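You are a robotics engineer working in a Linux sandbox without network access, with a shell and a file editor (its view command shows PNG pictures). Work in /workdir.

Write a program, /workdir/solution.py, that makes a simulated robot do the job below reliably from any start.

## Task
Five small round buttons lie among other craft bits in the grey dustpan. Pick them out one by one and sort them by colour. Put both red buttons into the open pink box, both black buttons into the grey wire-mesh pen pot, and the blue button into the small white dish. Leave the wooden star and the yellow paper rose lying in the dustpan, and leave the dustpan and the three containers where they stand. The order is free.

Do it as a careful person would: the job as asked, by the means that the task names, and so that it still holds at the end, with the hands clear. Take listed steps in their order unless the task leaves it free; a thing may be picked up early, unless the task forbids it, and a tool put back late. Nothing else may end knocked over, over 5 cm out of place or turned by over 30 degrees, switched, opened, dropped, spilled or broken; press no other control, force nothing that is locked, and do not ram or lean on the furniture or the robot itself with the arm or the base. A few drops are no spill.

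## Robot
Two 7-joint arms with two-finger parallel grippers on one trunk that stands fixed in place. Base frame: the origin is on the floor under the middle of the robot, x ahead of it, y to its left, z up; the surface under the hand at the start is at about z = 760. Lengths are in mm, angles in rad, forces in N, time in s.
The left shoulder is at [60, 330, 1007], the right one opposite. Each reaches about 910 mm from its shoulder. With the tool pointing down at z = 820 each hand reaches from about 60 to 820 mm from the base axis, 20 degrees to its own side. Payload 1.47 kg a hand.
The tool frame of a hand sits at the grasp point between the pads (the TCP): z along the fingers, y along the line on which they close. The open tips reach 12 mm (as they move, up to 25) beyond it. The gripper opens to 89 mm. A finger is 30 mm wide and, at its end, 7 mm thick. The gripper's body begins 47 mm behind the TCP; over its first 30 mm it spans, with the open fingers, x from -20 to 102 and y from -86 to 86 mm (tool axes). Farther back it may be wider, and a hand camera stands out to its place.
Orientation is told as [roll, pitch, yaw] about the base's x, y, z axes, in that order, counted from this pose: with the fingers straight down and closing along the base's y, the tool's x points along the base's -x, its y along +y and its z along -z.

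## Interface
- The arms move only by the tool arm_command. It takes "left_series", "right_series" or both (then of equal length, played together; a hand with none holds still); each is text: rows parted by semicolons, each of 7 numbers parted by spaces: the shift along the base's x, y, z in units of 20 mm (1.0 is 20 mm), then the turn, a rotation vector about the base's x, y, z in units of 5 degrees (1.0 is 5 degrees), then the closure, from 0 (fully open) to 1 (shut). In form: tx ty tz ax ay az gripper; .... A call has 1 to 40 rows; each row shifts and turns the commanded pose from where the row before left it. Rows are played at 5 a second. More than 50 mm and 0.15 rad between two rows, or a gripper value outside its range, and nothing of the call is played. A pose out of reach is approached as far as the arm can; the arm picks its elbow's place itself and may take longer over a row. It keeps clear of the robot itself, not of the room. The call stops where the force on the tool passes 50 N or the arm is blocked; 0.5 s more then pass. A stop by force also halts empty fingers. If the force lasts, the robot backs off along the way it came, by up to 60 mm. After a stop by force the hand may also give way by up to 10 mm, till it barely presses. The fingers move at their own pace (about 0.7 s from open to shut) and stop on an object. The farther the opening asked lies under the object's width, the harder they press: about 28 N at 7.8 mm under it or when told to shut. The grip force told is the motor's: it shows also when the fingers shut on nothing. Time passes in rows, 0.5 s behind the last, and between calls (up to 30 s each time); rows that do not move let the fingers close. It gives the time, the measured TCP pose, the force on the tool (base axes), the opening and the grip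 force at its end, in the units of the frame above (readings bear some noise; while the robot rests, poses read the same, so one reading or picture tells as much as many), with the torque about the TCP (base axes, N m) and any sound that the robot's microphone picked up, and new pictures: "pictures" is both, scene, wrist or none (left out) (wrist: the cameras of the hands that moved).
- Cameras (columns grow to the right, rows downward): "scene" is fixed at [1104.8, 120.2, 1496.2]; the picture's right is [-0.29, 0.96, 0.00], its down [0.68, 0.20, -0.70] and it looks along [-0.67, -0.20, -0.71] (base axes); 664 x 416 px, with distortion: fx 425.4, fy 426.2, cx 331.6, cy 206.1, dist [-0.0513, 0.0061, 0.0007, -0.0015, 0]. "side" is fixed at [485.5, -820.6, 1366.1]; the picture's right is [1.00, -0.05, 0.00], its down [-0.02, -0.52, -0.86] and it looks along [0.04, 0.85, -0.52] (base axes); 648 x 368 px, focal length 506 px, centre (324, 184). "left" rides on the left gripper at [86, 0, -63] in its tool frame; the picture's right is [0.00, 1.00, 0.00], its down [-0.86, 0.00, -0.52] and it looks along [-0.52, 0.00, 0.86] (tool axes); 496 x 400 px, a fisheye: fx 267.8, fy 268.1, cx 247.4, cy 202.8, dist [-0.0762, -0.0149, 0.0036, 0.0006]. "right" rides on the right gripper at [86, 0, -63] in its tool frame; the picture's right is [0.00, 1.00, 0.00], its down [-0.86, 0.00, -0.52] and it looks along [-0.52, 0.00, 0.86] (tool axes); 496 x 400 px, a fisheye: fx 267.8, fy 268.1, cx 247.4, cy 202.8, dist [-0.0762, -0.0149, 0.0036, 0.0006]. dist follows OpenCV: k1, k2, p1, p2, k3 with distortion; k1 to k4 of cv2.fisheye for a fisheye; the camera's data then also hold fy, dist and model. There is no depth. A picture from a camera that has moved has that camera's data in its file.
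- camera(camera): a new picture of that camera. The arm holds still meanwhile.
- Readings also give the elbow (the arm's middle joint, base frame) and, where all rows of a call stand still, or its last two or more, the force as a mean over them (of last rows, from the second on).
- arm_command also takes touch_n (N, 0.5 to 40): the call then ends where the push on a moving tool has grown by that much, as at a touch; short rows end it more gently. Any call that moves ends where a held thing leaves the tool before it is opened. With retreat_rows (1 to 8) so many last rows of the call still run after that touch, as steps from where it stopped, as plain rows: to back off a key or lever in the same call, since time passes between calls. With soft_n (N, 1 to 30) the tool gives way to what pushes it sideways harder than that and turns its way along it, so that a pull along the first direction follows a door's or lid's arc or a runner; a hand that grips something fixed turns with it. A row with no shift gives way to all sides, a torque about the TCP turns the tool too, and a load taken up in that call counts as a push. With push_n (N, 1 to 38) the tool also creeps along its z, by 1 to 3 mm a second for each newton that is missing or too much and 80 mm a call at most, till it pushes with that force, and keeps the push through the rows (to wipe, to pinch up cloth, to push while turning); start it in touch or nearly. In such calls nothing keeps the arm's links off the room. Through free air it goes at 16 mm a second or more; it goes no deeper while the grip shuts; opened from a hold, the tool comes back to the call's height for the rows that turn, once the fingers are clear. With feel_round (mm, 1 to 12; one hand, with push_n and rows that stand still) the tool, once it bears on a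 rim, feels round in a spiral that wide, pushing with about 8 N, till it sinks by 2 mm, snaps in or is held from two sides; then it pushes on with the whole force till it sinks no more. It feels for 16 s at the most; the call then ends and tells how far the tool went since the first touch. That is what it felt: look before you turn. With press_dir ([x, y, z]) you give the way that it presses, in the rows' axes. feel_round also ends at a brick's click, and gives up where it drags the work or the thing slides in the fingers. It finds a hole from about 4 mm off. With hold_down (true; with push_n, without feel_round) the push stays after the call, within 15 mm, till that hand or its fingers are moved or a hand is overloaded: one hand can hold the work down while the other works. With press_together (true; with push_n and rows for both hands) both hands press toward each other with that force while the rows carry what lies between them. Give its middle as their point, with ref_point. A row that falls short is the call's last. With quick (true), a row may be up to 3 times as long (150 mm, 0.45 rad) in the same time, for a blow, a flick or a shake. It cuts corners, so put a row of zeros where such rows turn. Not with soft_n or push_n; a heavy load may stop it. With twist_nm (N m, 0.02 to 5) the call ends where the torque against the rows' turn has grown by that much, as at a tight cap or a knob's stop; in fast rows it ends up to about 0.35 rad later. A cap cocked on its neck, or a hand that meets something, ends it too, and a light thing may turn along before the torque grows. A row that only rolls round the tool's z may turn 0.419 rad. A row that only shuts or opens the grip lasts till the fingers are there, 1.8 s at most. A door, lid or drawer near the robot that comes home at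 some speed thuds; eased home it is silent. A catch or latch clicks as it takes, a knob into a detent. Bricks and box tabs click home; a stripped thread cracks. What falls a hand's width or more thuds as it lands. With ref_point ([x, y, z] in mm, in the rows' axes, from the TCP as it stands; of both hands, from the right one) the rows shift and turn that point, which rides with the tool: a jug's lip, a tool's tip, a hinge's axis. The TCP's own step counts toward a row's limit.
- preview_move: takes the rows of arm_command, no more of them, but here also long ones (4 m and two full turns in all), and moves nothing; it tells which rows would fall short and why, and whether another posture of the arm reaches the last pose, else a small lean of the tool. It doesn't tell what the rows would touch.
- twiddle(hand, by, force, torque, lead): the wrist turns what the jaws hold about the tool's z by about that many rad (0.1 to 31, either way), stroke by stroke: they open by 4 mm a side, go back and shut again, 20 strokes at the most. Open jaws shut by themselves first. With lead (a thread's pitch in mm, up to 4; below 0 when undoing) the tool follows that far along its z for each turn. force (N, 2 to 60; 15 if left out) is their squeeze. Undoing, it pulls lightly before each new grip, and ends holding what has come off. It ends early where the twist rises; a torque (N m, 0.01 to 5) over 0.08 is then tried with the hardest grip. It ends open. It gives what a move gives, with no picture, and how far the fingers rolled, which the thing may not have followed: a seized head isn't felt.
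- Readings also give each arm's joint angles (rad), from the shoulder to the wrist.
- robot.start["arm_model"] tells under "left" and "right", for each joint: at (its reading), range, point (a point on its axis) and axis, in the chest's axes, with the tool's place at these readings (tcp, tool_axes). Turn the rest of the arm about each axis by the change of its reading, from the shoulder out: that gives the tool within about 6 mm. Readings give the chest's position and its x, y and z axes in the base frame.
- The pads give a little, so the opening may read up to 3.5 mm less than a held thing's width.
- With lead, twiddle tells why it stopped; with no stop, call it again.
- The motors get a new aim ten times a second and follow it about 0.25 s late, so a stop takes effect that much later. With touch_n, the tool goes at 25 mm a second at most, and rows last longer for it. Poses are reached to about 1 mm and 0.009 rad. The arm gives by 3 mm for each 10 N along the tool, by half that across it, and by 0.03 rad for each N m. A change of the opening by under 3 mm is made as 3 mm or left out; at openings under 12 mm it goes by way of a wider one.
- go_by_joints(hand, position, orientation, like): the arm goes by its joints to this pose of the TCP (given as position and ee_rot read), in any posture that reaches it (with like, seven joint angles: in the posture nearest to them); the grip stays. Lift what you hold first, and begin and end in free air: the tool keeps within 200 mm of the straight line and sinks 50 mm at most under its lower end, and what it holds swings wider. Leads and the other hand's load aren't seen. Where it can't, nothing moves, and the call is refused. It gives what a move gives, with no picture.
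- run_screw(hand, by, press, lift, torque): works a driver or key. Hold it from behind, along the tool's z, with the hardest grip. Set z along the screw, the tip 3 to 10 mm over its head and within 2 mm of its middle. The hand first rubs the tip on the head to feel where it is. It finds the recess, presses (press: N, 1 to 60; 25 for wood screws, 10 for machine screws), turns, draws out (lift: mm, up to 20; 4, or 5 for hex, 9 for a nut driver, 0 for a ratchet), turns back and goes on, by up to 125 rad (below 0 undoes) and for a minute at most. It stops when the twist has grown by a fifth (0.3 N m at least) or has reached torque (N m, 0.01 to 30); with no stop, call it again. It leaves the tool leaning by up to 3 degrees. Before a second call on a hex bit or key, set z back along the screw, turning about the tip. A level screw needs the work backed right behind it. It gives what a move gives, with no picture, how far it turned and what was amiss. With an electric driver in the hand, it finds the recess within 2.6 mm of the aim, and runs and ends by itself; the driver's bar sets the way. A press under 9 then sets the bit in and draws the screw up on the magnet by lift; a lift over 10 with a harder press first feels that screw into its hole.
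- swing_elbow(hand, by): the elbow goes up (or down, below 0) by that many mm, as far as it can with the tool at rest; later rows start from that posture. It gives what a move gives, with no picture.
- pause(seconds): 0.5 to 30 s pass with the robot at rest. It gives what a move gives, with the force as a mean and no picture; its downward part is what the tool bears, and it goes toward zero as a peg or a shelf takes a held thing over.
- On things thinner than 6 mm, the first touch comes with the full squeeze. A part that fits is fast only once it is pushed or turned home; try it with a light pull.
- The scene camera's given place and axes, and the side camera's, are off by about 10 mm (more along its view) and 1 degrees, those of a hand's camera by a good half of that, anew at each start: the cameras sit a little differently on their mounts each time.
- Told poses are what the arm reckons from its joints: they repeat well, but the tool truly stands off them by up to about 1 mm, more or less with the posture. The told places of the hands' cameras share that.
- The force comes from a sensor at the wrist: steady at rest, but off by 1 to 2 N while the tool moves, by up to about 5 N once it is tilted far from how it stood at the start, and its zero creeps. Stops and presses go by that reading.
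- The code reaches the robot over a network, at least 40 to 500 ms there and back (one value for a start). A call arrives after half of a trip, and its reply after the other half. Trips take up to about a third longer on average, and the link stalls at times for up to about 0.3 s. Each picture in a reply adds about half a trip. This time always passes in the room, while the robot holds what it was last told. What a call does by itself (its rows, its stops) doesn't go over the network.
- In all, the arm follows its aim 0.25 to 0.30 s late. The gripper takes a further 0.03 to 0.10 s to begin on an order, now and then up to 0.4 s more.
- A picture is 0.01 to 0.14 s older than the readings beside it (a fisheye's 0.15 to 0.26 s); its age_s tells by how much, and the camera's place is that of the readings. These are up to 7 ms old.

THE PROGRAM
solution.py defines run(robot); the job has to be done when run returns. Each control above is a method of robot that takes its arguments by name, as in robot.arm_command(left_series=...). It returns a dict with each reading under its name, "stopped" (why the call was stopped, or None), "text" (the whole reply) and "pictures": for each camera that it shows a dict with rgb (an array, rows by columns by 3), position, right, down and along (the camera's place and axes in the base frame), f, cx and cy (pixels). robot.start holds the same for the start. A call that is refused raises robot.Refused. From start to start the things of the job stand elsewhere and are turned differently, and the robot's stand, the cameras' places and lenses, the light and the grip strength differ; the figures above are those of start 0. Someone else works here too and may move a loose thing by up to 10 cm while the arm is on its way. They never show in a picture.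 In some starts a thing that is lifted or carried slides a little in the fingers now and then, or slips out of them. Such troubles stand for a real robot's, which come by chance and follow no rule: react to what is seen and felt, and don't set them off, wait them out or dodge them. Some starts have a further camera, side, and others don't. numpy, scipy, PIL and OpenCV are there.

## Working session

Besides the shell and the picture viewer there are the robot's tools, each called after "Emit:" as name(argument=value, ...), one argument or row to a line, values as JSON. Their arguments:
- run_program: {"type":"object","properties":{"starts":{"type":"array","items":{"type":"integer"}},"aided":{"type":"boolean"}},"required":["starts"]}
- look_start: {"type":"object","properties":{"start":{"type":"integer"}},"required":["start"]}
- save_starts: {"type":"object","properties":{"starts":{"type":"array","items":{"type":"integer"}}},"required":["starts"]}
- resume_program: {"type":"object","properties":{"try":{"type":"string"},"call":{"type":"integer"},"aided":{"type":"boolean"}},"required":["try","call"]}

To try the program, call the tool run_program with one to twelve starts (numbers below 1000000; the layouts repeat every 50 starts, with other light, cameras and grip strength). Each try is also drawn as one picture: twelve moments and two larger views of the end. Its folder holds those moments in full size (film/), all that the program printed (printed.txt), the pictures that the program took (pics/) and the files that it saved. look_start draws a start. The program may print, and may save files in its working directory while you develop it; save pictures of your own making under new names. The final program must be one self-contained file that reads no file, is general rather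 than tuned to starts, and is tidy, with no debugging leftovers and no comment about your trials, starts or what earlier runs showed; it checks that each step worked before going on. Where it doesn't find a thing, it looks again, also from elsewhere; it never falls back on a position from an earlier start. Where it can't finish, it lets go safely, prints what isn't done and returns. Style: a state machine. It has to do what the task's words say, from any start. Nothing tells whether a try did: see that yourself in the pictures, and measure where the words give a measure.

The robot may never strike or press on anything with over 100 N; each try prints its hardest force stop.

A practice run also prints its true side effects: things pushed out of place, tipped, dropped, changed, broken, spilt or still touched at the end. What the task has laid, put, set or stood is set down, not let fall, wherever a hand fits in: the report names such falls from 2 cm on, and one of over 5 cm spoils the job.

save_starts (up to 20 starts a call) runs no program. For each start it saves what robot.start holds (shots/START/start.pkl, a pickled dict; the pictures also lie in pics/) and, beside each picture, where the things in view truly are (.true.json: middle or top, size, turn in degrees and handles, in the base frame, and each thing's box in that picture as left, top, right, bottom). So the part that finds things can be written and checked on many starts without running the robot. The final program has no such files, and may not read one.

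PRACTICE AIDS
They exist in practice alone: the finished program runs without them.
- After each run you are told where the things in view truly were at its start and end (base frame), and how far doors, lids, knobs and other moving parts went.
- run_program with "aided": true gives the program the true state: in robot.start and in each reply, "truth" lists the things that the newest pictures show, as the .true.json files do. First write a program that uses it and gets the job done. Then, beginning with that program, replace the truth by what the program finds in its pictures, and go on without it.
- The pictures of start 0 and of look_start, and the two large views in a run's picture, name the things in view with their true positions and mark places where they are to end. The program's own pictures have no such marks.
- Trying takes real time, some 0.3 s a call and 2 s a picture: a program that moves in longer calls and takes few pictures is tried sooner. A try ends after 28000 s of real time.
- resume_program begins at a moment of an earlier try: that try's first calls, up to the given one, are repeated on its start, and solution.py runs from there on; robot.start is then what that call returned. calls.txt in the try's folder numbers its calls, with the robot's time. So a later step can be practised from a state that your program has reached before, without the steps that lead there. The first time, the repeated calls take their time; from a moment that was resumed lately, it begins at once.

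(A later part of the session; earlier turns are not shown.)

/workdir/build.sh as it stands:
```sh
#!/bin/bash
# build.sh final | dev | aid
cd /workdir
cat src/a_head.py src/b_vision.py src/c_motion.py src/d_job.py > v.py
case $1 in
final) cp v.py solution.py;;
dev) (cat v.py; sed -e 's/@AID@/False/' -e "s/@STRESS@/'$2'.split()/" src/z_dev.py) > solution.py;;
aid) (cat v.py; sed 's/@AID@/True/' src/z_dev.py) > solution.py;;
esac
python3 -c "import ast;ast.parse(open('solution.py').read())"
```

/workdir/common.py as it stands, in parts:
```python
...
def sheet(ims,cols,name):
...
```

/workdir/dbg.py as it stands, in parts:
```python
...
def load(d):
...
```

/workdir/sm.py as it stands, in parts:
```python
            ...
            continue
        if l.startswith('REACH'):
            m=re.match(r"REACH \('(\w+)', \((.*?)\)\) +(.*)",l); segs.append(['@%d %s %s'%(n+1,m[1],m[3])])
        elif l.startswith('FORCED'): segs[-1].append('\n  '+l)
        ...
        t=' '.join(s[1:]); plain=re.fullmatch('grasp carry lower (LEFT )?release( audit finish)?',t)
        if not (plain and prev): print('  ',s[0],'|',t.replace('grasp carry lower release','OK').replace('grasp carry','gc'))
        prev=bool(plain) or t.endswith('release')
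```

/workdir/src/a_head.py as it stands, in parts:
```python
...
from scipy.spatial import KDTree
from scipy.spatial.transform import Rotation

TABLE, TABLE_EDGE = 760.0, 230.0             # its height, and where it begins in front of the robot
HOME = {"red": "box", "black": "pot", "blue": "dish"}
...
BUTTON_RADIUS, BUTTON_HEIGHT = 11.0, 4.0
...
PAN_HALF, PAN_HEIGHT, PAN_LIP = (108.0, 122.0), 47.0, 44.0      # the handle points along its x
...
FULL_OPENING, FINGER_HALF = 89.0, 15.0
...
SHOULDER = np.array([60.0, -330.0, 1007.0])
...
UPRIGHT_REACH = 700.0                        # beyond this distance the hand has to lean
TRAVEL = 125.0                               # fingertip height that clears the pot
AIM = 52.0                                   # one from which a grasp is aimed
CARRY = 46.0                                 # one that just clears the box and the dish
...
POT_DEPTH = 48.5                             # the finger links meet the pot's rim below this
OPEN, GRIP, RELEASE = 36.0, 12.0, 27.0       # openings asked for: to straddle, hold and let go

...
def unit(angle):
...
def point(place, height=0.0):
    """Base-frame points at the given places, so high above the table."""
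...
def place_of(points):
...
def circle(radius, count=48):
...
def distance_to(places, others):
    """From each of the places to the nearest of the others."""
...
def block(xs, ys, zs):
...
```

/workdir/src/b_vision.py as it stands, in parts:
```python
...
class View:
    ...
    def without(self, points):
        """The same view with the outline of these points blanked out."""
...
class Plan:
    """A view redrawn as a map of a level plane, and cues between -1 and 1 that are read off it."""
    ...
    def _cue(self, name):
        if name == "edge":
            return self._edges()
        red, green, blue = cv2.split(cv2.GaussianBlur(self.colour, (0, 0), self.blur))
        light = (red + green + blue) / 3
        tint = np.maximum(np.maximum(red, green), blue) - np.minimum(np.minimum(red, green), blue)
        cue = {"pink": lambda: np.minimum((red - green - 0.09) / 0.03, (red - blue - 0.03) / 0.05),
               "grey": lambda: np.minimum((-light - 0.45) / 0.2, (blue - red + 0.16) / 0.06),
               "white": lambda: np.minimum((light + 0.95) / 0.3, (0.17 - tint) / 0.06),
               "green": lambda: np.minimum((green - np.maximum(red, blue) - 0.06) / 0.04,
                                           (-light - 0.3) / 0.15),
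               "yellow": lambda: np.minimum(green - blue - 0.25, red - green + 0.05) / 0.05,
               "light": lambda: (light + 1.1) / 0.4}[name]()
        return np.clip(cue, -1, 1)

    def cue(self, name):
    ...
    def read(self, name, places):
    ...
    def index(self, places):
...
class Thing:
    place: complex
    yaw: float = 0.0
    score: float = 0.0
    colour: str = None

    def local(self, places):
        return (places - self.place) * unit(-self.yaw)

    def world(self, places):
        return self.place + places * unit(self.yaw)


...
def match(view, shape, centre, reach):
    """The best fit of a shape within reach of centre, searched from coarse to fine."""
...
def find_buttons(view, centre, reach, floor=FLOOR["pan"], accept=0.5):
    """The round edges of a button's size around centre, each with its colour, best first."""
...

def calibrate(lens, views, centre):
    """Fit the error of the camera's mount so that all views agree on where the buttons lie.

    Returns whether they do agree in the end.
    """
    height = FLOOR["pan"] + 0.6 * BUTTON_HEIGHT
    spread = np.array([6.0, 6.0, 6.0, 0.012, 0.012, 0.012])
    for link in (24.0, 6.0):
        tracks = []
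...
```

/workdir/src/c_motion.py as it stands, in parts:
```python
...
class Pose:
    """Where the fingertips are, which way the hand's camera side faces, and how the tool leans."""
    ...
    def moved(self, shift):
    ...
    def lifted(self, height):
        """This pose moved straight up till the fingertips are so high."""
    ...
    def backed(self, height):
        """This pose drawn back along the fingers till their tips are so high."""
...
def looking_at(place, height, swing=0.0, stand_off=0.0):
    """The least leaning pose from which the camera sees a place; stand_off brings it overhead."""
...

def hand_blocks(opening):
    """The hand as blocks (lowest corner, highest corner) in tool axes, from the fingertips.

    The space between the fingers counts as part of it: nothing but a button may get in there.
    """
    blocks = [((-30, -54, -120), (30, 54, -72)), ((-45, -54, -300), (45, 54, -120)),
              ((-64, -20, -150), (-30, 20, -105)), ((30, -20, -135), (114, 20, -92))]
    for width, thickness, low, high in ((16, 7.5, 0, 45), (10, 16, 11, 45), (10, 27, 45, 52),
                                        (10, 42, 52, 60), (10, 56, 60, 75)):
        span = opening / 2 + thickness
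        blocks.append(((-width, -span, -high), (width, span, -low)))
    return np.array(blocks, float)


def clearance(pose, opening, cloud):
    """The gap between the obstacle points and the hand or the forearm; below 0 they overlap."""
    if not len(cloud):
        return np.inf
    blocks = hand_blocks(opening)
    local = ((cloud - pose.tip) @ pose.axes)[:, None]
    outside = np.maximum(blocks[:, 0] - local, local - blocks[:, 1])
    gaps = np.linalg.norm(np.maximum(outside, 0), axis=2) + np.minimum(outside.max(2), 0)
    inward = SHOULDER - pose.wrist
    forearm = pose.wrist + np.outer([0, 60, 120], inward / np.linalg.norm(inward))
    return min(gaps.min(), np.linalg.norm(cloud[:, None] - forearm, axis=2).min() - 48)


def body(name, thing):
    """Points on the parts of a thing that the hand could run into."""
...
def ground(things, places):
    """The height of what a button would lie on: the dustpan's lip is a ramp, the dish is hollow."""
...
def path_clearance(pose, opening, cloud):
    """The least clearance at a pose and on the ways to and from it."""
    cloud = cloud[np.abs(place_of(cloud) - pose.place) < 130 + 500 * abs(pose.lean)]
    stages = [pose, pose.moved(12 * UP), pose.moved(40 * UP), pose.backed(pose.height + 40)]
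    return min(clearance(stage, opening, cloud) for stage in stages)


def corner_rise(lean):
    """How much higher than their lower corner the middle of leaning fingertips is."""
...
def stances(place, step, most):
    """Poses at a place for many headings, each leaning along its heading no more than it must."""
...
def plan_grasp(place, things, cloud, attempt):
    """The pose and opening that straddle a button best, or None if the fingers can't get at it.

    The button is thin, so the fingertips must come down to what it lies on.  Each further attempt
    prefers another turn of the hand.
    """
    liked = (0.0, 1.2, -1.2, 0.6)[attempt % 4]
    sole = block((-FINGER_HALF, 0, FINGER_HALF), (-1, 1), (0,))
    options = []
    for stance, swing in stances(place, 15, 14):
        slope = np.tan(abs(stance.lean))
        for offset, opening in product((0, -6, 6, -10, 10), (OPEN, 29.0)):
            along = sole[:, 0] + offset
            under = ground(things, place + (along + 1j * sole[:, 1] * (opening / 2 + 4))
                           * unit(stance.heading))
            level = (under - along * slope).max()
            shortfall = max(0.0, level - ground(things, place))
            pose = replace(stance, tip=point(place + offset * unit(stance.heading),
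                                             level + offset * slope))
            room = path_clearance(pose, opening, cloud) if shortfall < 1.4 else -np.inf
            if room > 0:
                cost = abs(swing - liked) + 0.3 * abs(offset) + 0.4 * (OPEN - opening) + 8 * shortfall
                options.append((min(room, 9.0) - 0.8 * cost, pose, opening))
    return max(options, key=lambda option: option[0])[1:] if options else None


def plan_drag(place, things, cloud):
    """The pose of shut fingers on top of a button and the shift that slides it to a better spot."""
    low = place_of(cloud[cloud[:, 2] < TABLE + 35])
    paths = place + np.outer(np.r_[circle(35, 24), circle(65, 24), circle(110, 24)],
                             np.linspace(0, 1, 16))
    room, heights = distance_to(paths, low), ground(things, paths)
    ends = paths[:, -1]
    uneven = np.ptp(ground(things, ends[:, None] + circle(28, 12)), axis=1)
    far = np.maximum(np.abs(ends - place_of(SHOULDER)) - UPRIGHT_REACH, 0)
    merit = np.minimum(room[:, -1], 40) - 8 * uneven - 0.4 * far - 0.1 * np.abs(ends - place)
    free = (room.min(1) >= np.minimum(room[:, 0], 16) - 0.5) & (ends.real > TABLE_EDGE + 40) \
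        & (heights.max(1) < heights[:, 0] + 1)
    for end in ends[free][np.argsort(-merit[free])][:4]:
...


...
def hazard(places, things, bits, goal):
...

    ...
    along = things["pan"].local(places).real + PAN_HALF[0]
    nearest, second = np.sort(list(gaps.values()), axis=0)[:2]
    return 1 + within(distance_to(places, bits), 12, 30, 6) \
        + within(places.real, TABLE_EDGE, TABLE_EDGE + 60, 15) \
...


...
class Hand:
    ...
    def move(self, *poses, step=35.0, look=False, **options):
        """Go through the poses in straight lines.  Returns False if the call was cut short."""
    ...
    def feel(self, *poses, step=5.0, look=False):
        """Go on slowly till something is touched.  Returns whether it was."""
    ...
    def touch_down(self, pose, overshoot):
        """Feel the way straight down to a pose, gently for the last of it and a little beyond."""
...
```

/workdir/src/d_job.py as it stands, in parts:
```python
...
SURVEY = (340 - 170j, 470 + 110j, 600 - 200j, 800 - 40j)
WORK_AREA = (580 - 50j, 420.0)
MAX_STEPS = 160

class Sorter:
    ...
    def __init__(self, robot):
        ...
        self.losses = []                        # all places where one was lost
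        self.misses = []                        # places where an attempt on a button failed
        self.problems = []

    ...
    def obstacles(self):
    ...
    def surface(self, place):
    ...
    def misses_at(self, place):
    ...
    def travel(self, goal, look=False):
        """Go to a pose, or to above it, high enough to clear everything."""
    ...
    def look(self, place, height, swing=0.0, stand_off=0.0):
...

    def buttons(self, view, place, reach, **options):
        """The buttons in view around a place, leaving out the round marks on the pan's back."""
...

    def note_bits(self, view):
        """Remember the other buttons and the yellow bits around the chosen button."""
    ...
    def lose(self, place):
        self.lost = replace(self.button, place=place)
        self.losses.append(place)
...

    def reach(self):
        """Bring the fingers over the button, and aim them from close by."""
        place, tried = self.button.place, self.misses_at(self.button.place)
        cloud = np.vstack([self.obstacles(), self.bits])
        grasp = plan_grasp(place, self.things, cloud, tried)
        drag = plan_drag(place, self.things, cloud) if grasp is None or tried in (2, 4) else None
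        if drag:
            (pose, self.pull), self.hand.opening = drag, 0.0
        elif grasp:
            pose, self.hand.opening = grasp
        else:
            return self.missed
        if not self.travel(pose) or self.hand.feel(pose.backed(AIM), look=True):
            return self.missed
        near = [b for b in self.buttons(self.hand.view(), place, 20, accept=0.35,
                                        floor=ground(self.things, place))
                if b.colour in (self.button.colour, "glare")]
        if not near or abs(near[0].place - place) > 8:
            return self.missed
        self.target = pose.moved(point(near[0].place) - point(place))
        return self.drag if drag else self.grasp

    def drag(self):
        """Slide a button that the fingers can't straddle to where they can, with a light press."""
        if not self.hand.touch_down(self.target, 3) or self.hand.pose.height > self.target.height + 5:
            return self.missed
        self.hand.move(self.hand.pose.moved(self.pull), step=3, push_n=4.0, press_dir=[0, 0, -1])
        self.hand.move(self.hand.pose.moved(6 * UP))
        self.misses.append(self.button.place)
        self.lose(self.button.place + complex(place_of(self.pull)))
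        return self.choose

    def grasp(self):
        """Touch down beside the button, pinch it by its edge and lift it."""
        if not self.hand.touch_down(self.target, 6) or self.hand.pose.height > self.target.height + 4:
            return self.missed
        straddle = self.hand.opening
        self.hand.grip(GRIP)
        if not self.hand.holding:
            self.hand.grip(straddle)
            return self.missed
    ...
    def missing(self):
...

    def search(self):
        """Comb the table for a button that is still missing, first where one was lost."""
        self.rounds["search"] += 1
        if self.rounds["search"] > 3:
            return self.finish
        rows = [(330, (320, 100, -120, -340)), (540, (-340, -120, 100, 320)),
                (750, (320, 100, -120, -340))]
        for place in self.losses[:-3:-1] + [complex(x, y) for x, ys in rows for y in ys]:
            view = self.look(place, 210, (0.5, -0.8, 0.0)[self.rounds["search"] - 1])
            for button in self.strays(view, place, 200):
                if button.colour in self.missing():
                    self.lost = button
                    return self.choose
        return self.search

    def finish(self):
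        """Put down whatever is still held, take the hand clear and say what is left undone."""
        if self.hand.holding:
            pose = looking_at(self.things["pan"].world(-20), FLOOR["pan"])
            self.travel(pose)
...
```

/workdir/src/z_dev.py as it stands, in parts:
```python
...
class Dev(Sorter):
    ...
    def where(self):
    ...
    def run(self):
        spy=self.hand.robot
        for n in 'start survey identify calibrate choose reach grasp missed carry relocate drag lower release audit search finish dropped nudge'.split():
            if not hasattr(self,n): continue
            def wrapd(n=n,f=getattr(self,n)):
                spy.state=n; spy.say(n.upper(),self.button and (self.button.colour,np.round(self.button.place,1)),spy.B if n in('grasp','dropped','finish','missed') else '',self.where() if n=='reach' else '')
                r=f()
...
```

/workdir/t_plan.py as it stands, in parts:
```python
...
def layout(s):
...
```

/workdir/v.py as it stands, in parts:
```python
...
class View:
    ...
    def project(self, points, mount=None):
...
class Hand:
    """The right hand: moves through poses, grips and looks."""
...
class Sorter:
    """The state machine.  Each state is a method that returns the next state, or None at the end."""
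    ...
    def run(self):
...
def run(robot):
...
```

View /workdir/pics/a.png

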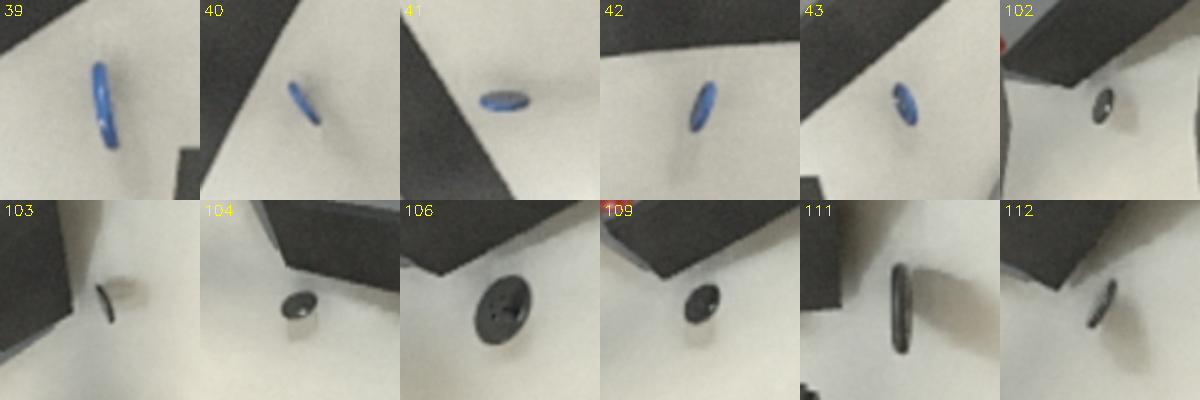

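```bash
cd /workdir && python3 - <<'EOF'
def sub(f,a,b):
    s=open(f).read(); assert s.count(a)==1,(f,a,s.count(a))
    open(f,'w').write(s.replace(a,b))
def between(f,a,b,new):
    s=open(f).read(); i=s.index(a); j=s.index(b,i); open(f,'w').write(s[:i]+new+s[j:])
A,B,C,D,Z='src/a_head.py','src/b_vision.py','src/c_motion.py','src/d_job.py','src/z_dev.py'
sub(B,'''               "light": lambda''','''               "red": lambda: np.minimum(red - green - 0.3, 0.3 - green + blue) / 0.05,
               "blue": lambda: (blue - red - 0.28) / 0.05,
               "black": lambda: np.minimum(cv2.morphologyEx(light, cv2.MORPH_BLACKHAT, np.ones((27, 27)))
                                           - 0.3 - 0.4 * np.maximum(light + 1.3, 0), 0.3 - tint) / 0.05,
               "light": lambda''')
sub(B,'''    colour: str = None

''','''    colour: str = None
    upended: bool = False                       # a button on its edge; it faces along its yaw

''')
sub(B,'''def calibrate(lens''','''def find_upended(view, centre, reach, colour):
    """Buttons that stand on their edge: lone oval patches of the colour, as long as a button."""
    plan = Plan(view, centre, reach, 1.0, BUTTON_RADIUS)
    patches = np.uint8(plan.cue(colour) > 0)
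    hidden = cv2.dilate(np.uint8(plan.seen == 0), np.ones((7, 7)))
    buttons = []
    for outline in cv2.findContours(patches, cv2.RETR_EXTERNAL, cv2.CHAIN_APPROX_NONE)[0]:
        (j, i), (width, length), angle = cv2.minAreaRect(outline)
        if width > length:
            width, length, angle = length, width, angle + 90
        if 19 < length < 30 and 2.5 < width < 0.9 * length and not hidden[tuple(outline[:, 0].T[::-1])].any() \\
                and cv2.contourArea(outline) > 0.6 * width * length:
            buttons.append(Thing(complex(plan.origin + complex(i, j)), np.radians(90 - angle),
                                 colour=colour, upended=True))
    return buttons


def calibrate(lens''')
between(C,'def hand_blocks','def clearance','''def hand_blocks(opening):
    """The hand as blocks (lowest corner, highest corner) in tool axes, from the fingertips."""
    half = opening / 2
    blocks = [((-30, -54, -120), (30, 54, -72)), ((-45, -54, -300), (45, 54, -120)),
              ((-64, -20, -150), (-30, 20, -105)), ((30, -20, -135), (114, 20, -92))]
    for width, thickness, low, high in ((16, 7.5, 0, 45), (10, 16, 11, 45), (10, 27, 45, 52),
                                        (10, 42, 52, 60), (10, 56, 60, 75)):
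        blocks += [((-width, half, -high), (width, half + thickness, -low)),
                   ((-width, -half - thickness, -high), (width, -half, -low))]
    return np.array(blocks, float)


''')
sub(C,'''            room = path_clearance(pose, opening, cloud) if shortfall < 1.4 else -np.inf
            if room > 0:
''','''            if shortfall > 1.4 or clearance(pose, 2 * BUTTON_RADIUS - 4, cloud) < 0:
                continue
            room = path_clearance(pose, opening, cloud)
            if room > 0:
''')
sub(C,'''    The button is thin, so the fingertips must come down to what it lies on.  Each further attempt
    prefers another turn of the hand.
    """
''','''    The button is thin, so the fingertips must come down to what it lies on, and they must close
    on nothing else.  Each further attempt prefers another turn of the hand.
    """
''')
sub(C,'''    cloud = cloud[np.abs(place_of(cloud) - pose.place) < 130 + 500 * abs(pose.lean)]
''','')
sub(C,'''    if not len(cloud):
        return np.inf
    blocks = hand_blocks(opening)
    local = ((cloud - pose.tip) @ pose.axes)[:, None]
    outside = np.maximum(blocks[:, 0] - local, local - blocks[:, 1])
    gaps = np.linalg.norm(np.maximum(outside, 0), axis=2) + np.minimum(outside.max(2), 0)
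    inward = SHOULDER - pose.wrist
    forearm = pose.wrist + np.outer([0, 60, 120], inward / np.linalg.norm(inward))
    return min(gaps.min(), np.linalg.norm(cloud[:, None] - forearm, axis=2).min() - 48)
''','''    blocks, wrist = hand_blocks(opening), pose.wrist
    local = (cloud - pose.tip) @ pose.axes
    local = local[(np.abs(local[:, 1]) < 105) & (np.abs(local[:, 0]) < 45 - 1.5 * local[:, 2]), None]
    outside = np.maximum(blocks[:, 0] - local, local - blocks[:, 1])
    gaps = np.linalg.norm(np.maximum(outside, 0), axis=2) + np.minimum(outside.max(2), 0)
    forearm = wrist + np.outer([0, 60, 120], (SHOULDER - wrist) / np.linalg.norm(SHOULDER - wrist))
    return min(gaps.min(initial=25.0), cdist(cloud, forearm).min(initial=np.inf) - 48)
''')
sub(A,"from scipy.spatial.transform","from scipy.spatial.distance import cdist\nfrom scipy.spatial.transform")
between(C,'def plan_drag','SHUN =','''def presses(place, height):
    """Ways to put a fingertip on top of a button: (cost, pose, opening).

    The shut fingers may overlap just a part of it; one finger alone gets into a narrow slot.
    """
    for stance, swing in stances(place, 15, 44):
        forward, tilt = unit(stance.heading), abs(stance.lean)
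        alongs = np.array([0, -5, 5]) + FINGER_HALF * np.cos(tilt) if tilt else (0, -7, 7, -18, 18)
        for side, along in product((0, -1, 1), alongs):
            roll = 1j * side * forward * ROLL
            for across in (0, -3, 3) if side else (0, -5, 5, -10, 10):
                spread = side * (OPEN / 2 + 4)
                pose = Pose(point(place + forward * (along + 1j * (across - spread)),
                                  height + corner_rise(tilt) + abs(spread) * ROLL),
                            stance.heading, stance.lean + roll)
                aside = np.hypot(along - alongs[0], across * 1.5)
                yield abs(swing) + 0.25 * aside + 10 * tilt + 4 * abs(side), pose, OPEN * abs(side)


def sweep_clearance(pose, opening, shift, cloud):
    return min(path_clearance(pose.moved(shift), opening, cloud),
               *(clearance(pose.moved(share * shift), opening, cloud) for share in (0.25, 0.5, 0.75)))


def plan_drag(place, things, cloud):
    """The pose, opening and shift that slide a button to where it can be grasped, or None."""
    low = place_of(cloud[(cloud[:, 2] < TABLE + 35) & (cloud[:, 2] > TABLE + 5)])
    paths = place + np.outer(np.outer([30, 55, 110], circle(1, 24) * unit(things["pan"].yaw)),
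                             np.linspace(0, 1, 16))
    room, heights = distance_to(paths, low), ground(things, paths)
    ends = paths[:, -1]
    uneven = np.ptp(ground(things, ends[:, None] + circle(24, 12)), axis=1)
    far = np.maximum(np.abs(ends - place_of(SHOULDER)) - UPRIGHT_REACH, 0)
    merit = np.minimum(room[:, -1], 36) - 3 * uneven - 0.4 * far - 0.1 * np.abs(ends - place)
    free = (room.min(1) >= np.minimum(room[:, 0], 15) - 2.5) & (ends.real > TABLE_EDGE + 40) \\
        & (heights.max(1) < heights[:, 0] + 1) & (merit > merit.max() - 60)
    options = []
    for cost, pose, opening in sorted(presses(place, heights[0, 0] + BUTTON_HEIGHT), key=lambda p: p[0]):
        if clearance(pose, opening, cloud) > 0:
            options.append((min(path_clearance(pose, opening, cloud), 4.0) - cost, pose, opening))
        if len(options) == 60:
            break
    options = sorted(options, key=lambda option: -option[0])[:8]
    for end, (_, pose, opening) in product(ends[free][np.argsort(-merit[free])][:12], options):
        shift = point(end) - point(place)
        if pose.moved(shift).in_reach and sweep_clearance(pose, opening, shift, cloud) > -0.5:
            return pose, opening, shift
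    return None


def plan_topple(button, things, cloud):
    """The pose, opening and shift that push over a button that stands on its edge, or None."""
    options = []
    for veer in np.radians([0, 180, 30, -30, 150, -150]):
        way = unit(button.yaw + veer)
        start, shift = button.place - 26 * way, point(34 * way) - point(0)
        for stance, swing in stances(start, 30, 44):
            pose = stance.lifted(ground(things, button.place) + 12 + corner_rise(stance.lean))
            room = min(path_clearance(pose, 0.0, cloud), sweep_clearance(pose, 0.0, shift, cloud))
            if room > 0:
                cost = abs(swing) + 10 * abs(stance.lean) + 6 * abs(np.sin(veer))
                options.append((min(room, 15.0) - cost, pose, 0.0, shift))
    return max(options, key=lambda option: option[0])[1:] if options else None


''')
sub(A,"OPEN, GRIP, RELEASE =","ROLL = 0.14                                  # a sideways lean that puts one fingertip down first\nOPEN, GRIP, RELEASE =")
sub(C,'''    nearest, second = np.sort(list(gaps.values()), axis=0)[:2]
''','''    walls = {**gaps, "pan": np.maximum(gaps["pan"], 2 * (35 - along))}
    nearest, second = np.sort(list(walls.values()), axis=0)[:2]
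''')
between(D,'    def reach(self):','    def grasp(self):','''    def reach(self):
        """Bring the fingers over the button, and aim them from close by unless a wall hides it."""
        place, tried = self.button.place, self.misses_at(self.button.place)
        walls = self.obstacles()
        cloud = np.vstack([walls, self.bits])
        grasp = plan_grasp(place, self.things, cloud, tried)
        drag = plan_drag(place, self.things, cloud) if grasp is None or tried in (2, 4) else None
        if drag:
            pose, self.hand.opening, self.pull = drag
        elif grasp:
            pose, self.hand.opening = grasp
        else:
            return self.missed
        if not self.travel(pose) or self.hand.feel(pose.backed(AIM), look=True):
            return self.missed
        near = [b.place for b in self.buttons(self.hand.view(), place, 20, accept=0.35,
                                              floor=ground(self.things, place))
                if b.colour in (self.button.colour, "glare") and abs(b.place - place) < 8]
        if not near and distance_to(place, place_of(walls)) > 32:
            return self.missed
        self.target = pose.moved(point(near[0]) - point(place)) if near and not drag else pose
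        return self.drag if drag else self.grasp

    def topple(self):
        """Push over a button that stands on its edge."""
        plan = plan_topple(self.button, self.things, np.vstack([self.obstacles(), self.bits]))
        if plan:
            pose, self.hand.opening, shift = plan
            if self.travel(pose):
                self.hand.feel(pose.lifted(CARRY), pose, pose.moved(shift))
        self.misses += [self.button.place] * 2
        self.lose(self.button.place)
        return self.choose

    def drag(self):
        """Slide a button that the fingers can't straddle to where they can, with a light press."""
        if not self.hand.touch_down(self.target, 3) or self.hand.pose.height > self.target.height + 5:
            return self.missed
        self.hand.move(self.hand.pose.moved(self.pull), step=3, push_n=4.0, press_dir=[0, 0, -1])
        self.misses.append(self.button.place)
        self.lose(self.button.place + complex(place_of(self.pull)))
        return self.choose

''')
sub(D,'''                    self.lost = button
                    return self.choose
''','''                    self.lost = button
                    return self.choose
            for button in self.upended(view, place):
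                self.button = button
                self.note_bits(view)
                return self.topple
''')
between(D,'    def buttons(self','    def note_bits','''    def masked(self, view):
        """The view without the pan's back, whose comb and handle have button-like marks."""
        pan, (a, b) = self.things["pan"], PAN_HALF
        for xs, ys, zs in (((a - 3, a + 4), (-b - 3, b + 3), (0, PAN_HEIGHT)),
                           ((a - 16, a + 4), (-b - 3, b + 3), (PAN_HEIGHT,)),
                           ((a + 70, a + 135), (-16, 16), (50, 66))):
            part = block(xs, np.linspace(*ys, 5), zs)
            view = view.without(point(pan.world(place_of(part)), part[:, 2]))
        return view

    def buttons(self, view, place, reach, **options):
        return find_buttons(self.masked(view), place, reach, **options)

    def astray(self, button):
        """Whether a button is not in its container, can be reached and has not been given up."""
        return self.surface(button.place) not in ("pot", HOME.get(button.colour)) \\
            and button.place.real > TABLE_EDGE and looking_at(button.place, CARRY).in_reach \\
            and self.misses_at(button.place) < 5

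    def strays(self, view, place, reach):
        return [button for button in self.buttons(view, place, reach) if self.astray(button)]

    def upended(self, view, place):
        return [button for colour in self.missing()
                for button in find_upended(self.masked(view), place, 150, colour) if self.astray(button)]

''')
sub(D,"self.lost = replace(self.button, place=place)","self.lost = Thing(place, colour=self.button.colour)")
sub(Z,"finish dropped nudge","finish dropped topple")
sub(Z,"self.where() if n=='reach'","self.where() if n in('reach','topple')")
sub('sm.py',"if l.startswith('REACH'):\n            m=re.match(r\"REACH","if l.startswith(('REACH','TOPPLE')):\n            m=re.match(r\"\\w+")
sub('sm.py',"(n+1,m[1],m[3])])","(n+1,m[1],m[3])]+['topple']*l.startswith('TOP'))")
EOF
./build.sh dev
cat > t_spot.py <<'EOF'
from t_plan import *
def show(s,loc,p=None):
    things,B,others=layout(s); p=things['pan'].world(loc) if p is None else p
    star=things['pan'].world(23-100j); rose=things['pan'].world(70)
    bits=np.vstack([point(c+circle(r,16),h) for c,r in ((star,15),(rose,12)) for h in (6,14)]); bits=bits[np.abs(place_of(bits)-p)>13]
    cloud=np.vstack([body(n,t) for n,t in things.items()]+[bits]); t0=time.time()
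    g=plan_grasp(p,things,cloud,0); t1=time.time(); d=None if g else plan_drag(p,things,cloud); t2=time.time()
    r=g or d; o='%2d %s d%.0f '%(s,np.round(things['pan'].local(p)),abs(p-place_of(SHOULDER)))+('GRASP' if g else 'DRAG' if d else 'NONE')
    if r:
        q=r[0]; o+=' head%.0f lean%.0f open%.0f aside%s room%.1f'%(np.degrees(q.heading),np.degrees(abs(q.lean)),r[1],np.round((q.place-p)/unit(q.heading)),path_clearance(q,r[1],cloud))
    if d: o+=' to %s'%np.round(things['pan'].local(p+place_of(d[2])))
    print(o,'%.1f %.1f'%(t1-t0,t2-t1))
if __name__=='__main__':
    for s,loc in [(28,-19-108j),(0,-49-134j),(28,-68-133j),(33,-35-133j),(42,-55-134j),(4,79-108j),(4,80-56j),(46,78+107j),(49,82-30j),(49,92+36j),(49,96+60j),(43,-50-106j),(0,20+110j),(0,50-110j),(0,-90-110j),(0,10-134j)]: show(s,loc)
    for s,p in [(28,800-140j),(28,850-130j),(43,790-20j),(43,800+60j),(0,375-350j),(0,427-298j),(0,700-45j)]: show(s,0,p)
EOF
OMP_NUM_THREADS=1 timeout 500 python3 t_spot.py
```

```text
28 (-19-108j) d705 GRASP head2 lean0 open36 aside(-6+0j) room0.5 0.1 0.0
 0 (-49-134j) d641 DRAG head92 lean8 open36 aside(-0+25j) room3.3 to (-159-134j) 0.0 0.3
28 (-68-133j) d702 DRAG head88 lean8 open36 aside(-0+22j) room3.2 to (-178-133j) 0.0 0.3
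33 (-35-133j) d710 DRAG head85 lean8 open36 aside22j room2.8 to (-145-133j) 0.0 0.4
42 (-55-134j) d711 DRAG head93 lean8 open36 aside(-0+22j) room3.8 to (-165-134j) 0.0 0.3
 4 (79-108j) d602 DRAG head1 lean0 open0 aside(-7-5j) room3.8 to (71-79j) 0.1 0.3
 4 (80-56j) d568 GRASP head95 lean0 open36 aside(-10-0j) room6.0 0.1 0.0
46 (78+107j) d508 DRAG head0 lean0 open0 aside(7-5j) room5.0 to (70+78j) 0.1 0.2
49 (82-30j) d653 DRAG head53 lean0 open0 aside(-7-5j) room3.2 to (67-56j) 0.1 0.2
49 (92+36j) d625 DRAG head89 lean0 open0 aside(-18-0j) room3.9 to (71+57j) 0.1 0.4
49 (96+60j) d616 DRAG head61 lean0 open0 aside(-18-10j) room1.2 to (67+52j) 0.1 0.3
43 (-50-106j) d631 DRAG head18 lean0 open0 aside(-7-0j) room4.4 to (-29-85j) 0.0 0.1
 0 (20+110j) d506 GRASP head-6 lean0 open36 aside(10-0j) room2.3 0.1 0.0
 0 (50-110j) d680 DRAG head25 lean0 open0 aside(-7+10j) room3.9 to (64-57j) 0.1 0.3
 0 (-90-110j) d599 DRAG head90 lean0 open0 aside0j room3.5 to (-143-96j) 0.0 0.1
 0 (10-134j) d674 DRAG head96 lean8 open36 aside-22j room1.8 to (-20-134j) 0.0 0.5
28 (-205-252j) d764 GRASP head14 lean12 open36 aside(10+0j) room25.0 0.0 0.0
28 (-195-302j) d815 DRAG head14 lean24 open0 aside(9+0j) room4.4 to (-223-196j) 0.0 0.1
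43 (-85-308j) d793 DRAG head38 lean18 open0 aside(19-5j) room5.2 to (-195-308j) 0.0 0.2
43 (-5-318j) d836 NONE 0.0 0.2
 0 (-408+95j) d316 NONE 0.1 0.3
 0 (-356+43j) d368 NONE 0.1 0.3
 0 (-103-230j) d701 GRASP head84 lean0 open36 aside(-10+0j) room5.4 0.0 0.0
```

```bash
cd /workdir && python3 - <<'EOF'
def sub(f,a,b):
    s=open(f).read(); assert s.count(a)==1,(f,a,s.count(a))
    open(f,'w').write(s.replace(a,b))
A,B,C,D,Z='src/a_head.py','src/b_vision.py','src/c_motion.py','src/d_job.py','src/z_dev.py'
sub(C,'''    blocks = [((-30, -54, -120), (30, 54, -72)), ((-45, -54, -300), (45, 54, -120)),
              ((-64, -20, -150), (-30, 20, -105)), ((30, -20, -135), (114, 20, -92))]
''','''    blocks = [((-21, -54, -102), (30, 54, -72)), ((-30, -54, -120), (30, 54, -102)),
              ((-45, -54, -300), (45, 54, -120)), ((-64, -20, -150), (-30, 20, -105)),
              ((30, -20, -135), (114, 20, -92))]
''')
sub(C,"if shortfall > 1.4 or clearance(pose, 2 * BUTTON_RADIUS - 4, cloud) < 0:","if shortfall > 1.4 or min(clearance(pose, width, cloud) for width in (14, 22)) < 0:")
EOF
./build.sh dev; cat > t_up.py <<'EOF'
from dbg import *
from v import *
ims=[]; n=0
for d in [d for p in sys.argv[1:] for d in sorted(glob.glob('runs/'+p+'*'))]:
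    for V in load(d):
        if V.e['state'] not in('choose','search'): continue
        S=Sorter.__new__(Sorter); S.things={k:Thing(*t) for k,t in V.e['T'].items()}; S.misses=[]
        h=Hand.__new__(Hand); h.reading=V.e['r']; p=h.pose.backed(0).place; n+=1
        M=S.masked(V)
        ups=[b for b in V.e['B'] if 40<b[3]<140 and abs(complex(*b[:2])-p)<140]
        got=[b for c in HOME for b in find_upended(M,p,150,c) if S.astray(b)]
        for u in ups:
            g=[b for b in got if abs(b.place-complex(*u[:2]))<12]
            print('true',V.run[-2:],V.i,[(b.colour,round(abs(b.place-complex(*u[:2]))),round(np.degrees(b.yaw)%180)) for b in g],end='; ')
        for b in got:
            if any(abs(b.place-complex(*u[:2]))<12 for u in ups): continue
            c=V.project(point(b.place,11)).round().astype(int)
            im=cv2.copyMakeBorder(V.picture['rgb'],30,30,30,30,0)[c[1]:c[1]+60,c[0]:c[0]+60]
            im=cv2.resize((255*(im/255.)**.7).astype(np.uint8),None,fx=2,fy=2,interpolation=cv2.INTER_CUBIC); cv2.putText(im,'%s %s %d'%(b.colour[:3],V.run[-2:],V.i),(3,12),0,.4,(255,255,0)); ims.append(im)
print('\nviews',n,'false',len(ims))
if ims: sheet(ims[::max(1,len(ims)//40)][:40],10,'pics/a.png')
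EOF
OMP_NUM_THREADS=1 timeout 550 python3 t_up.py 010_start43 011_start42 011_start28 011_start24 011_start49 011_start33 010_start85
```

```text
true 43 109 [('black', 2, 135)]; true 43 112 [('black', 3, 94)]; true 43 113 [('black', 3, 90)]; true 43 114 [('black', 1, 90)]; true 43 115 [('black', 3, 117)]; true 43 120 [('black', 2, 94)]; true 43 121 [('black', 3, 90)]; true 43 122 [('black', 2, 101)]; true 43 123 [('black', 3, 90)]; true 43 128 [('black', 2, 117)]; true 43 131 [('black', 3, 94)]; true 43 132 [('black', 2, 90)]; true 43 133 [('black', 2, 90)]; true 43 134 [('black', 2, 135)]; true 43 139 [('black', 3, 117)]; true 42 40 []; true 42 41 []; true 42 42 [('blue', 2, 159)]; true 42 43 [('blue', 4, 162)]; true 42 55 [('blue', 3, 153)]; true 42 65 []; true 42 66 []; true 42 67 [('blue', 3, 150)]; true 42 68 [('blue', 2, 149)]; true 42 69 [('blue', 2, 144)]; true 42 70 [('blue', 3, 153)]; true 42 71 [('blue', 3, 149)]; true 42 72 [('blue', 2, 144)]; true 42 73 [('blue', 2, 143)]; true 42 74 [('blue', 3, 157)]; true 42 75 [('blue', 4, 162)]; true 42 76 [('blue', 3, 153)]; true 42 88 [('blue', 3, 158)]; true 42 89 [('blue', 3, 153)]; true 42 90 [('blue', 3, 0)]; true 42 100 []; true 42 101 []; true 42 116 [('blue', 3, 166)]; true 42 117 [('blue', 3, 153)]; true 42 118 [('blue', 2, 0)]; true 42 135 []; true 42 136 []; true 42 149 []; true 42 150 [('blue', 3, 162)]; true 28 81 [('red', 2, 0)]; true 28 82 [('red', 2, 4)]; true 28 83 [('red', 2, 0)]; true 28 87 [('red', 4, 0)]; true 28 90 [('red', 4, 0)]; true 28 93 [('red', 4, 0)]; true 28 94 [('red', 3, 0)]; true 28 95 [('red', 2, 0)]; true 28 96 [('red', 2, 0)]; true 28 97 [('red', 4, 0)]; true 28 98 [('red', 2, 0)]; true 28 99 [('red', 2, 0)]; true 28 100 [('red', 2, 0)]; true 28 101 [('red', 3, 0)]; true 28 104 [('red',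 4, 0)]; true 28 116 [('red', 1, 0)]; true 28 117 [('red', 2, 174)]; true 28 151 [('red', 4, 0)]; true 28 152 []; true 28 153 [('red', 8, 0)]; true 28 174 [('red', 3, 0)]; true 28 179 [('red', 4, 0)]; true 28 180 []; true 28 181 [('red', 7, 0)]; true 28 202 [('red', 2, 167)]; 
views 473 false 143
```

View /workdir/pics/a.png

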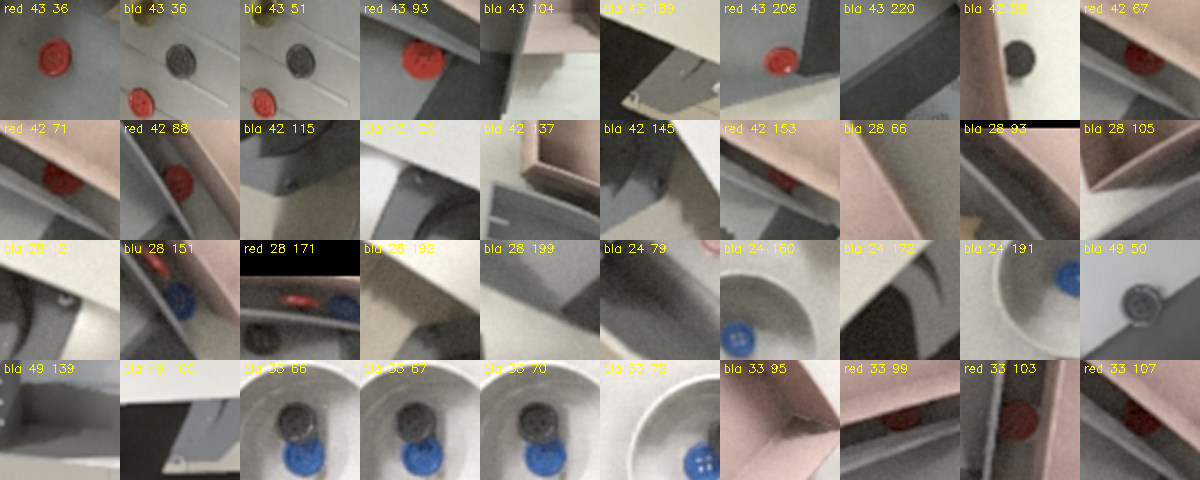

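```bash
cd /workdir && python3 - <<'EOF'
from dbg import *
from v import *
ims=[]
for run,calls,p,col in (('011_start42',(39,40,41,42,65,66,100,101),544-14j,'blue'),('010_start43',(102,103,104,111),485-61j,'black')):
    for V in load('runs/'+run):
        if V.i in calls:
            P=Plan(V,p,30,1.0,11); m=np.uint8(P.cue(col)>0)
            print(V.i,[(np.round(cv2.minAreaRect(o)[1],1).tolist(),cv2.contourArea(o)) for o in cv2.findContours(m,0,1)[0]][:4],P.seen[20:40,20:40].min(),round(P.blur,2))
EOF
```

```text
39 [([23.8, 4.8], 84.5)] 1.0 0.8
40 [([18.4, 4.8], 64.5)] 1.0 0.8
41 [([17.5, 6.1], 75.5)] 1.0 0.8
42 [([19.7, 6.3], 91.0)] 1.0 0.8
65 [([27.3, 4.0], 82.0)] 0.0 0.8
66 [([26.8, 4.5], 86.5)] 0.0 0.8
100 [([11.2, 4.9], 40.5)] 0.0 0.9
101 [([9.8, 4.0], 26.0)] 0.0 0.91
102 [([7.0, 3.0], 18.0), ([15.0, 12.0], 146.5), ([29.6, 9.5], 194.0)] 1.0 0.94
103 [([3.0, 1.0], 2.5), ([5.0, 8.0], 22.5), ([28.3, 5.4], 103.0)] 1.0 0.89
104 [([9.0, 4.0], 24.5), ([19.0, 12.0], 187.5), ([27.7, 13.4], 272.0)] 1.0 0.89
111 [([3.0, 10.0], 17.5), ([24.0, 11.0], 162.5)] 1.0 0.8
```

```bash
cd /workdir && python3 - <<'EOF'
def sub(f,a,b):
    s=open(f).read(); assert s.count(a)==1,(f,a,s.count(a))
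    open(f,'w').write(s.replace(a,b))
def between(f,a,b,new):
    s=open(f).read(); i=s.index(a); j=s.index(b,i); open(f,'w').write(s[:i]+new+s[j:])
A,B,C,D,Z='src/a_head.py','src/b_vision.py','src/c_motion.py','src/d_job.py','src/z_dev.py'
between(B,"        if 19 < length","            buttons.append(Thing(complex(plan.origin + complex(i, j))",'''        oval = 2.5 < width < 0.9 * length and cv2.contourArea(outline) > 0.6 * width * length
        if oval and 16.5 < length < 31 and not hidden[outline[:, 0, 1], outline[:, 0, 0]].any():
''')
between(D,'    def topple(self):','    def drag(self):','''    def topple(self):
        """Make sure from overhead that a button stands on its edge, and push it over."""
        place = self.button.place
        self.misses += [place] * 2
        view = self.look(place, TRAVEL, 0.4, 50)
        seen = [b for b in find_upended(view, place, 40, self.button.colour) if abs(b.place - place) < 10]
        if not seen:
            return self.search
        plan = plan_topple(seen[0], self.things, np.vstack([self.obstacles(), self.bits]))
        if plan:
            pose, self.hand.opening, shift = plan
            if self.travel(pose):
                self.hand.feel(pose.lifted(CARRY), pose, pose.moved(shift))
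        self.lose(place)
        return self.choose

''')
between(D,'    def search(self):','    def finish(self):','''    def search(self):
        """Look for a button that is still missing: where one was lost, then all over the table."""
        if not self.itinerary:
            self.rounds["search"] += 1
            if self.rounds["search"] > 3:
                return self.finish
            self.itinerary = self.losses[::-1][:3] + SEARCH
        place = self.itinerary.pop(0)
        view = self.look(place, 190, (0.5, -0.8, 0.0)[self.rounds["search"] - 1])
        for button in self.strays(view, place, 200):
            if button.colour in self.missing():
                self.lost = button
                return self.choose
        for self.button in self.upended(view, place):
            self.note_bits(view)
            return self.topple
        return self.search

''')
sub(D,'''        for self.button in self.upended(view, place):
            self.note_bits(view)
            return self.topple
        return self.search
''','''        upended = self.upended(view, place)
        if not upended:
            return self.search
        self.button = upended[0]
        self.note_bits(view)
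        return self.topple
''')
sub(D,"WORK_AREA =",'''SEARCH = [complex(x, y * way) for x, way in ((340, 1), (540, -1), (740, 1))
          for y in (320, 110, -110, -320)]
WORK_AREA =''')
sub(D,"MAX_STEPS = 160","MAX_STEPS = 260")
sub(D,"        self.misses = []   ","        self.itinerary = []                     # places still to be searched\n        self.misses = []   ")
sub('sm.py',"t.replace('grasp carry lower release','OK')","re.sub('(search )+','S ',t).replace('grasp carry lower release','OK')")
EOF
./build.sh dev
```

```text
(no output)
```

Emit:
resume_program(
  try="011_start42",
  call=40,
  aided=true,
)

```text
start 42: the program ran to its end; ended at 1259 s after 335 calls; force stops 0; side effects: dustpan was pushed out of place; button was dropped, not set down; dustpan was to be left alone; button was let fall 8 cm into its place; picture: runs/012_start42/film.png
truly, at the start (base frame, mm): button middle [581.0, 170.0, 765.0], turned -90.0 degrees; gift box middle [741.0, 106.0, 780.0], turned 92.0 degrees; button middle [461.0, 170.0, 765.0], turned -90.0 degrees; button middle [461.0, 100.0, 766.0], turned -90.0 degrees; pen pot middle [573.0, -144.0, 809.0], turned -47.0 degrees; button middle [521.0, 110.0, 766.0], turned -90.0 degrees; button middle [581.0, 100.0, 766.0], turned -90.0 degrees; bead dish middle [745.0, -114.0, 775.0], turned 31.0 degrees; dustpan middle [521.0, 178.0, 792.0], turned -90.0 degrees; rolled paper rose middle [521.0, 185.0, 769.0], turned -90.0 degrees; masking tape roll middle [520.0, -300.0, 769.0], turned -90.0 degrees
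truly, at the end (base frame, mm): button middle [776.0, 95.0, 764.0], turned -129.0 degrees; gift box middle [778.0, 97.0, 780.0], turned 93.0 degrees; button middle [697.0, 11.0, 762.0], turned 36.0 degrees; button middle [864.0, 107.0, 762.0], turned -68.0 degrees; pen pot middle [569.0, -155.0, 809.0], turned -52.0 degrees; button middle [571.0, -154.0, 766.0], turned -107.0 degrees; button middle [756.0, -111.0, 770.0], turned -174.0 degrees; bead dish middle [745.0, -114.0, 775.0], turned 31.0 degrees; masking tape roll middle [520.0, -300.0, 769.0], turned -90.0 degrees; dustpan middle [574.0, 65.0, 792.0], turned -109.0 degrees; wooden star middle [655.0, -5.0, 766.0], turned -109.0 degrees; gift box lid middle [440.0, -500.0, 768.0], turned -90.0 degrees; rolled paper rose middle [576.0, 72.0, 769.0], turned -109.0 degrees; cardboard base middle [449.0, 678.0, 765.0], turned 0.0 degrees
truly, parts that move: printer print key slides from 0 (shut) to 2 (open) mm: -0 at the start, -0 to -0 on the way, -0 at the end; printer power key slides from 0 (shut) to 2 (open) mm: -0 at the start, -0 to -0 on the way, -0 at the end
a red button slipped out of the fingers
not done: only 1 of 2 red seen in the box; only 1 of 2 black seen in the pot
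cpu 64 misses 43
```

```bash
cd /workdir && python3 sm.py 012_ | cut -c1-150 | head -40; grep -n "TRUTH moved" runs/012_start42/trace.txt | head -20
```

```text
== 012_start42
   @37 red pan(54,58)  err2.6 z5 tilt0 | gc relocate carry relocate carry LEFT dropped
   @51 red pan(-64,-135) box11 err1.0 z2 tilt0 | drag
   @59 red pan(-16,-134) box2 err2.0 z2 tilt0 | missed
   @62 red pan(-14,-135) box2 err1.3 z2 tilt0 | missed
   @66 blue pan(-113,-36)  err1.2 z2 tilt3 | OK audit search
   @91 red pan(-13,-134) box8 err0.9 z2 tilt0 | drag
   @98 red pan(47,-134) box11 err5.6 z2 tilt0 | drag missed audit S search
   @117 red pan(51,-136) box10 err1.9 z2 tilt0 | missed audit S locate pot (565.5-167.5j) 0 score 0.55 err 13.0 WRONG audit S search
   @150 black pan(192,-75) box11 err109.8 z4 tilt0 | topple S search
   @159 red pan(50,-140) box5 err6.2 z2 tilt0 | missed audit S audit S search
   @188 red pan(51,-132) box14 err3.4 z2 tilt0 | topple audit search
   @203 black pan(-39,-259) dish-3 err29.2 z10 tilt0 | topple search
   @205 black pan(-72,-118)  err86.2 z6 tilt0 | topple audit search
   @222 black pan(104,293)  err430.3 z2 tilt0 | topple search
   @224 black pan(-29,241)  err331.1 z6 tilt0 | topple search
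   @226 black pan(-196,186)  err260.7 z6 tilt0 | topple search
   @229 black pan(-170,196)  err267.0 z6 tilt0 | missed audit S search
   @246 black pan(-107,-109) pot16 err54.7 z6 tilt0 | topple search
   @248 black pan(189,-78) box11 err107.0 z4 tilt0 | topple S search
   @253 black pan(125,-271) box-7 err75.3 z2 tilt0 | topple S search
   @256 black pan(-156,211)  err280.1 z6 tilt0 | topple search
   @258 black pan(-73,-118)  err85.9 z6 tilt0 | topple
   @263 black pan(-38,-255) dish-6 err26.4 z10 tilt0 | missed audit search
   @277 black pan(-71,-118)  err87.2 z6 tilt0 | topple audit S search
   @295 black pan(-61,107)  err194.8 z6 tilt0 | topple search
   @297 black pan(-97,117)  err193.1 z6 tilt0 | topple search
   @299 black pan(-300,-37)  err160.6 z6 tilt0 | topple S search
   @302 black pan(-104,-110) pot18 err56.4 z6 tilt0 | topple audit S audit S finish
142:   TRUTH moved box (741+106j) (750+105j)
143:   TRUTH moved pan (521+116j) (536+72j)
249:   TRUTH moved box (751+105j) (778+97j)
250:   TRUTH moved pot (573-144j) (570-154j)
251:   TRUTH moved pan (537+72j) (554+6j)
```

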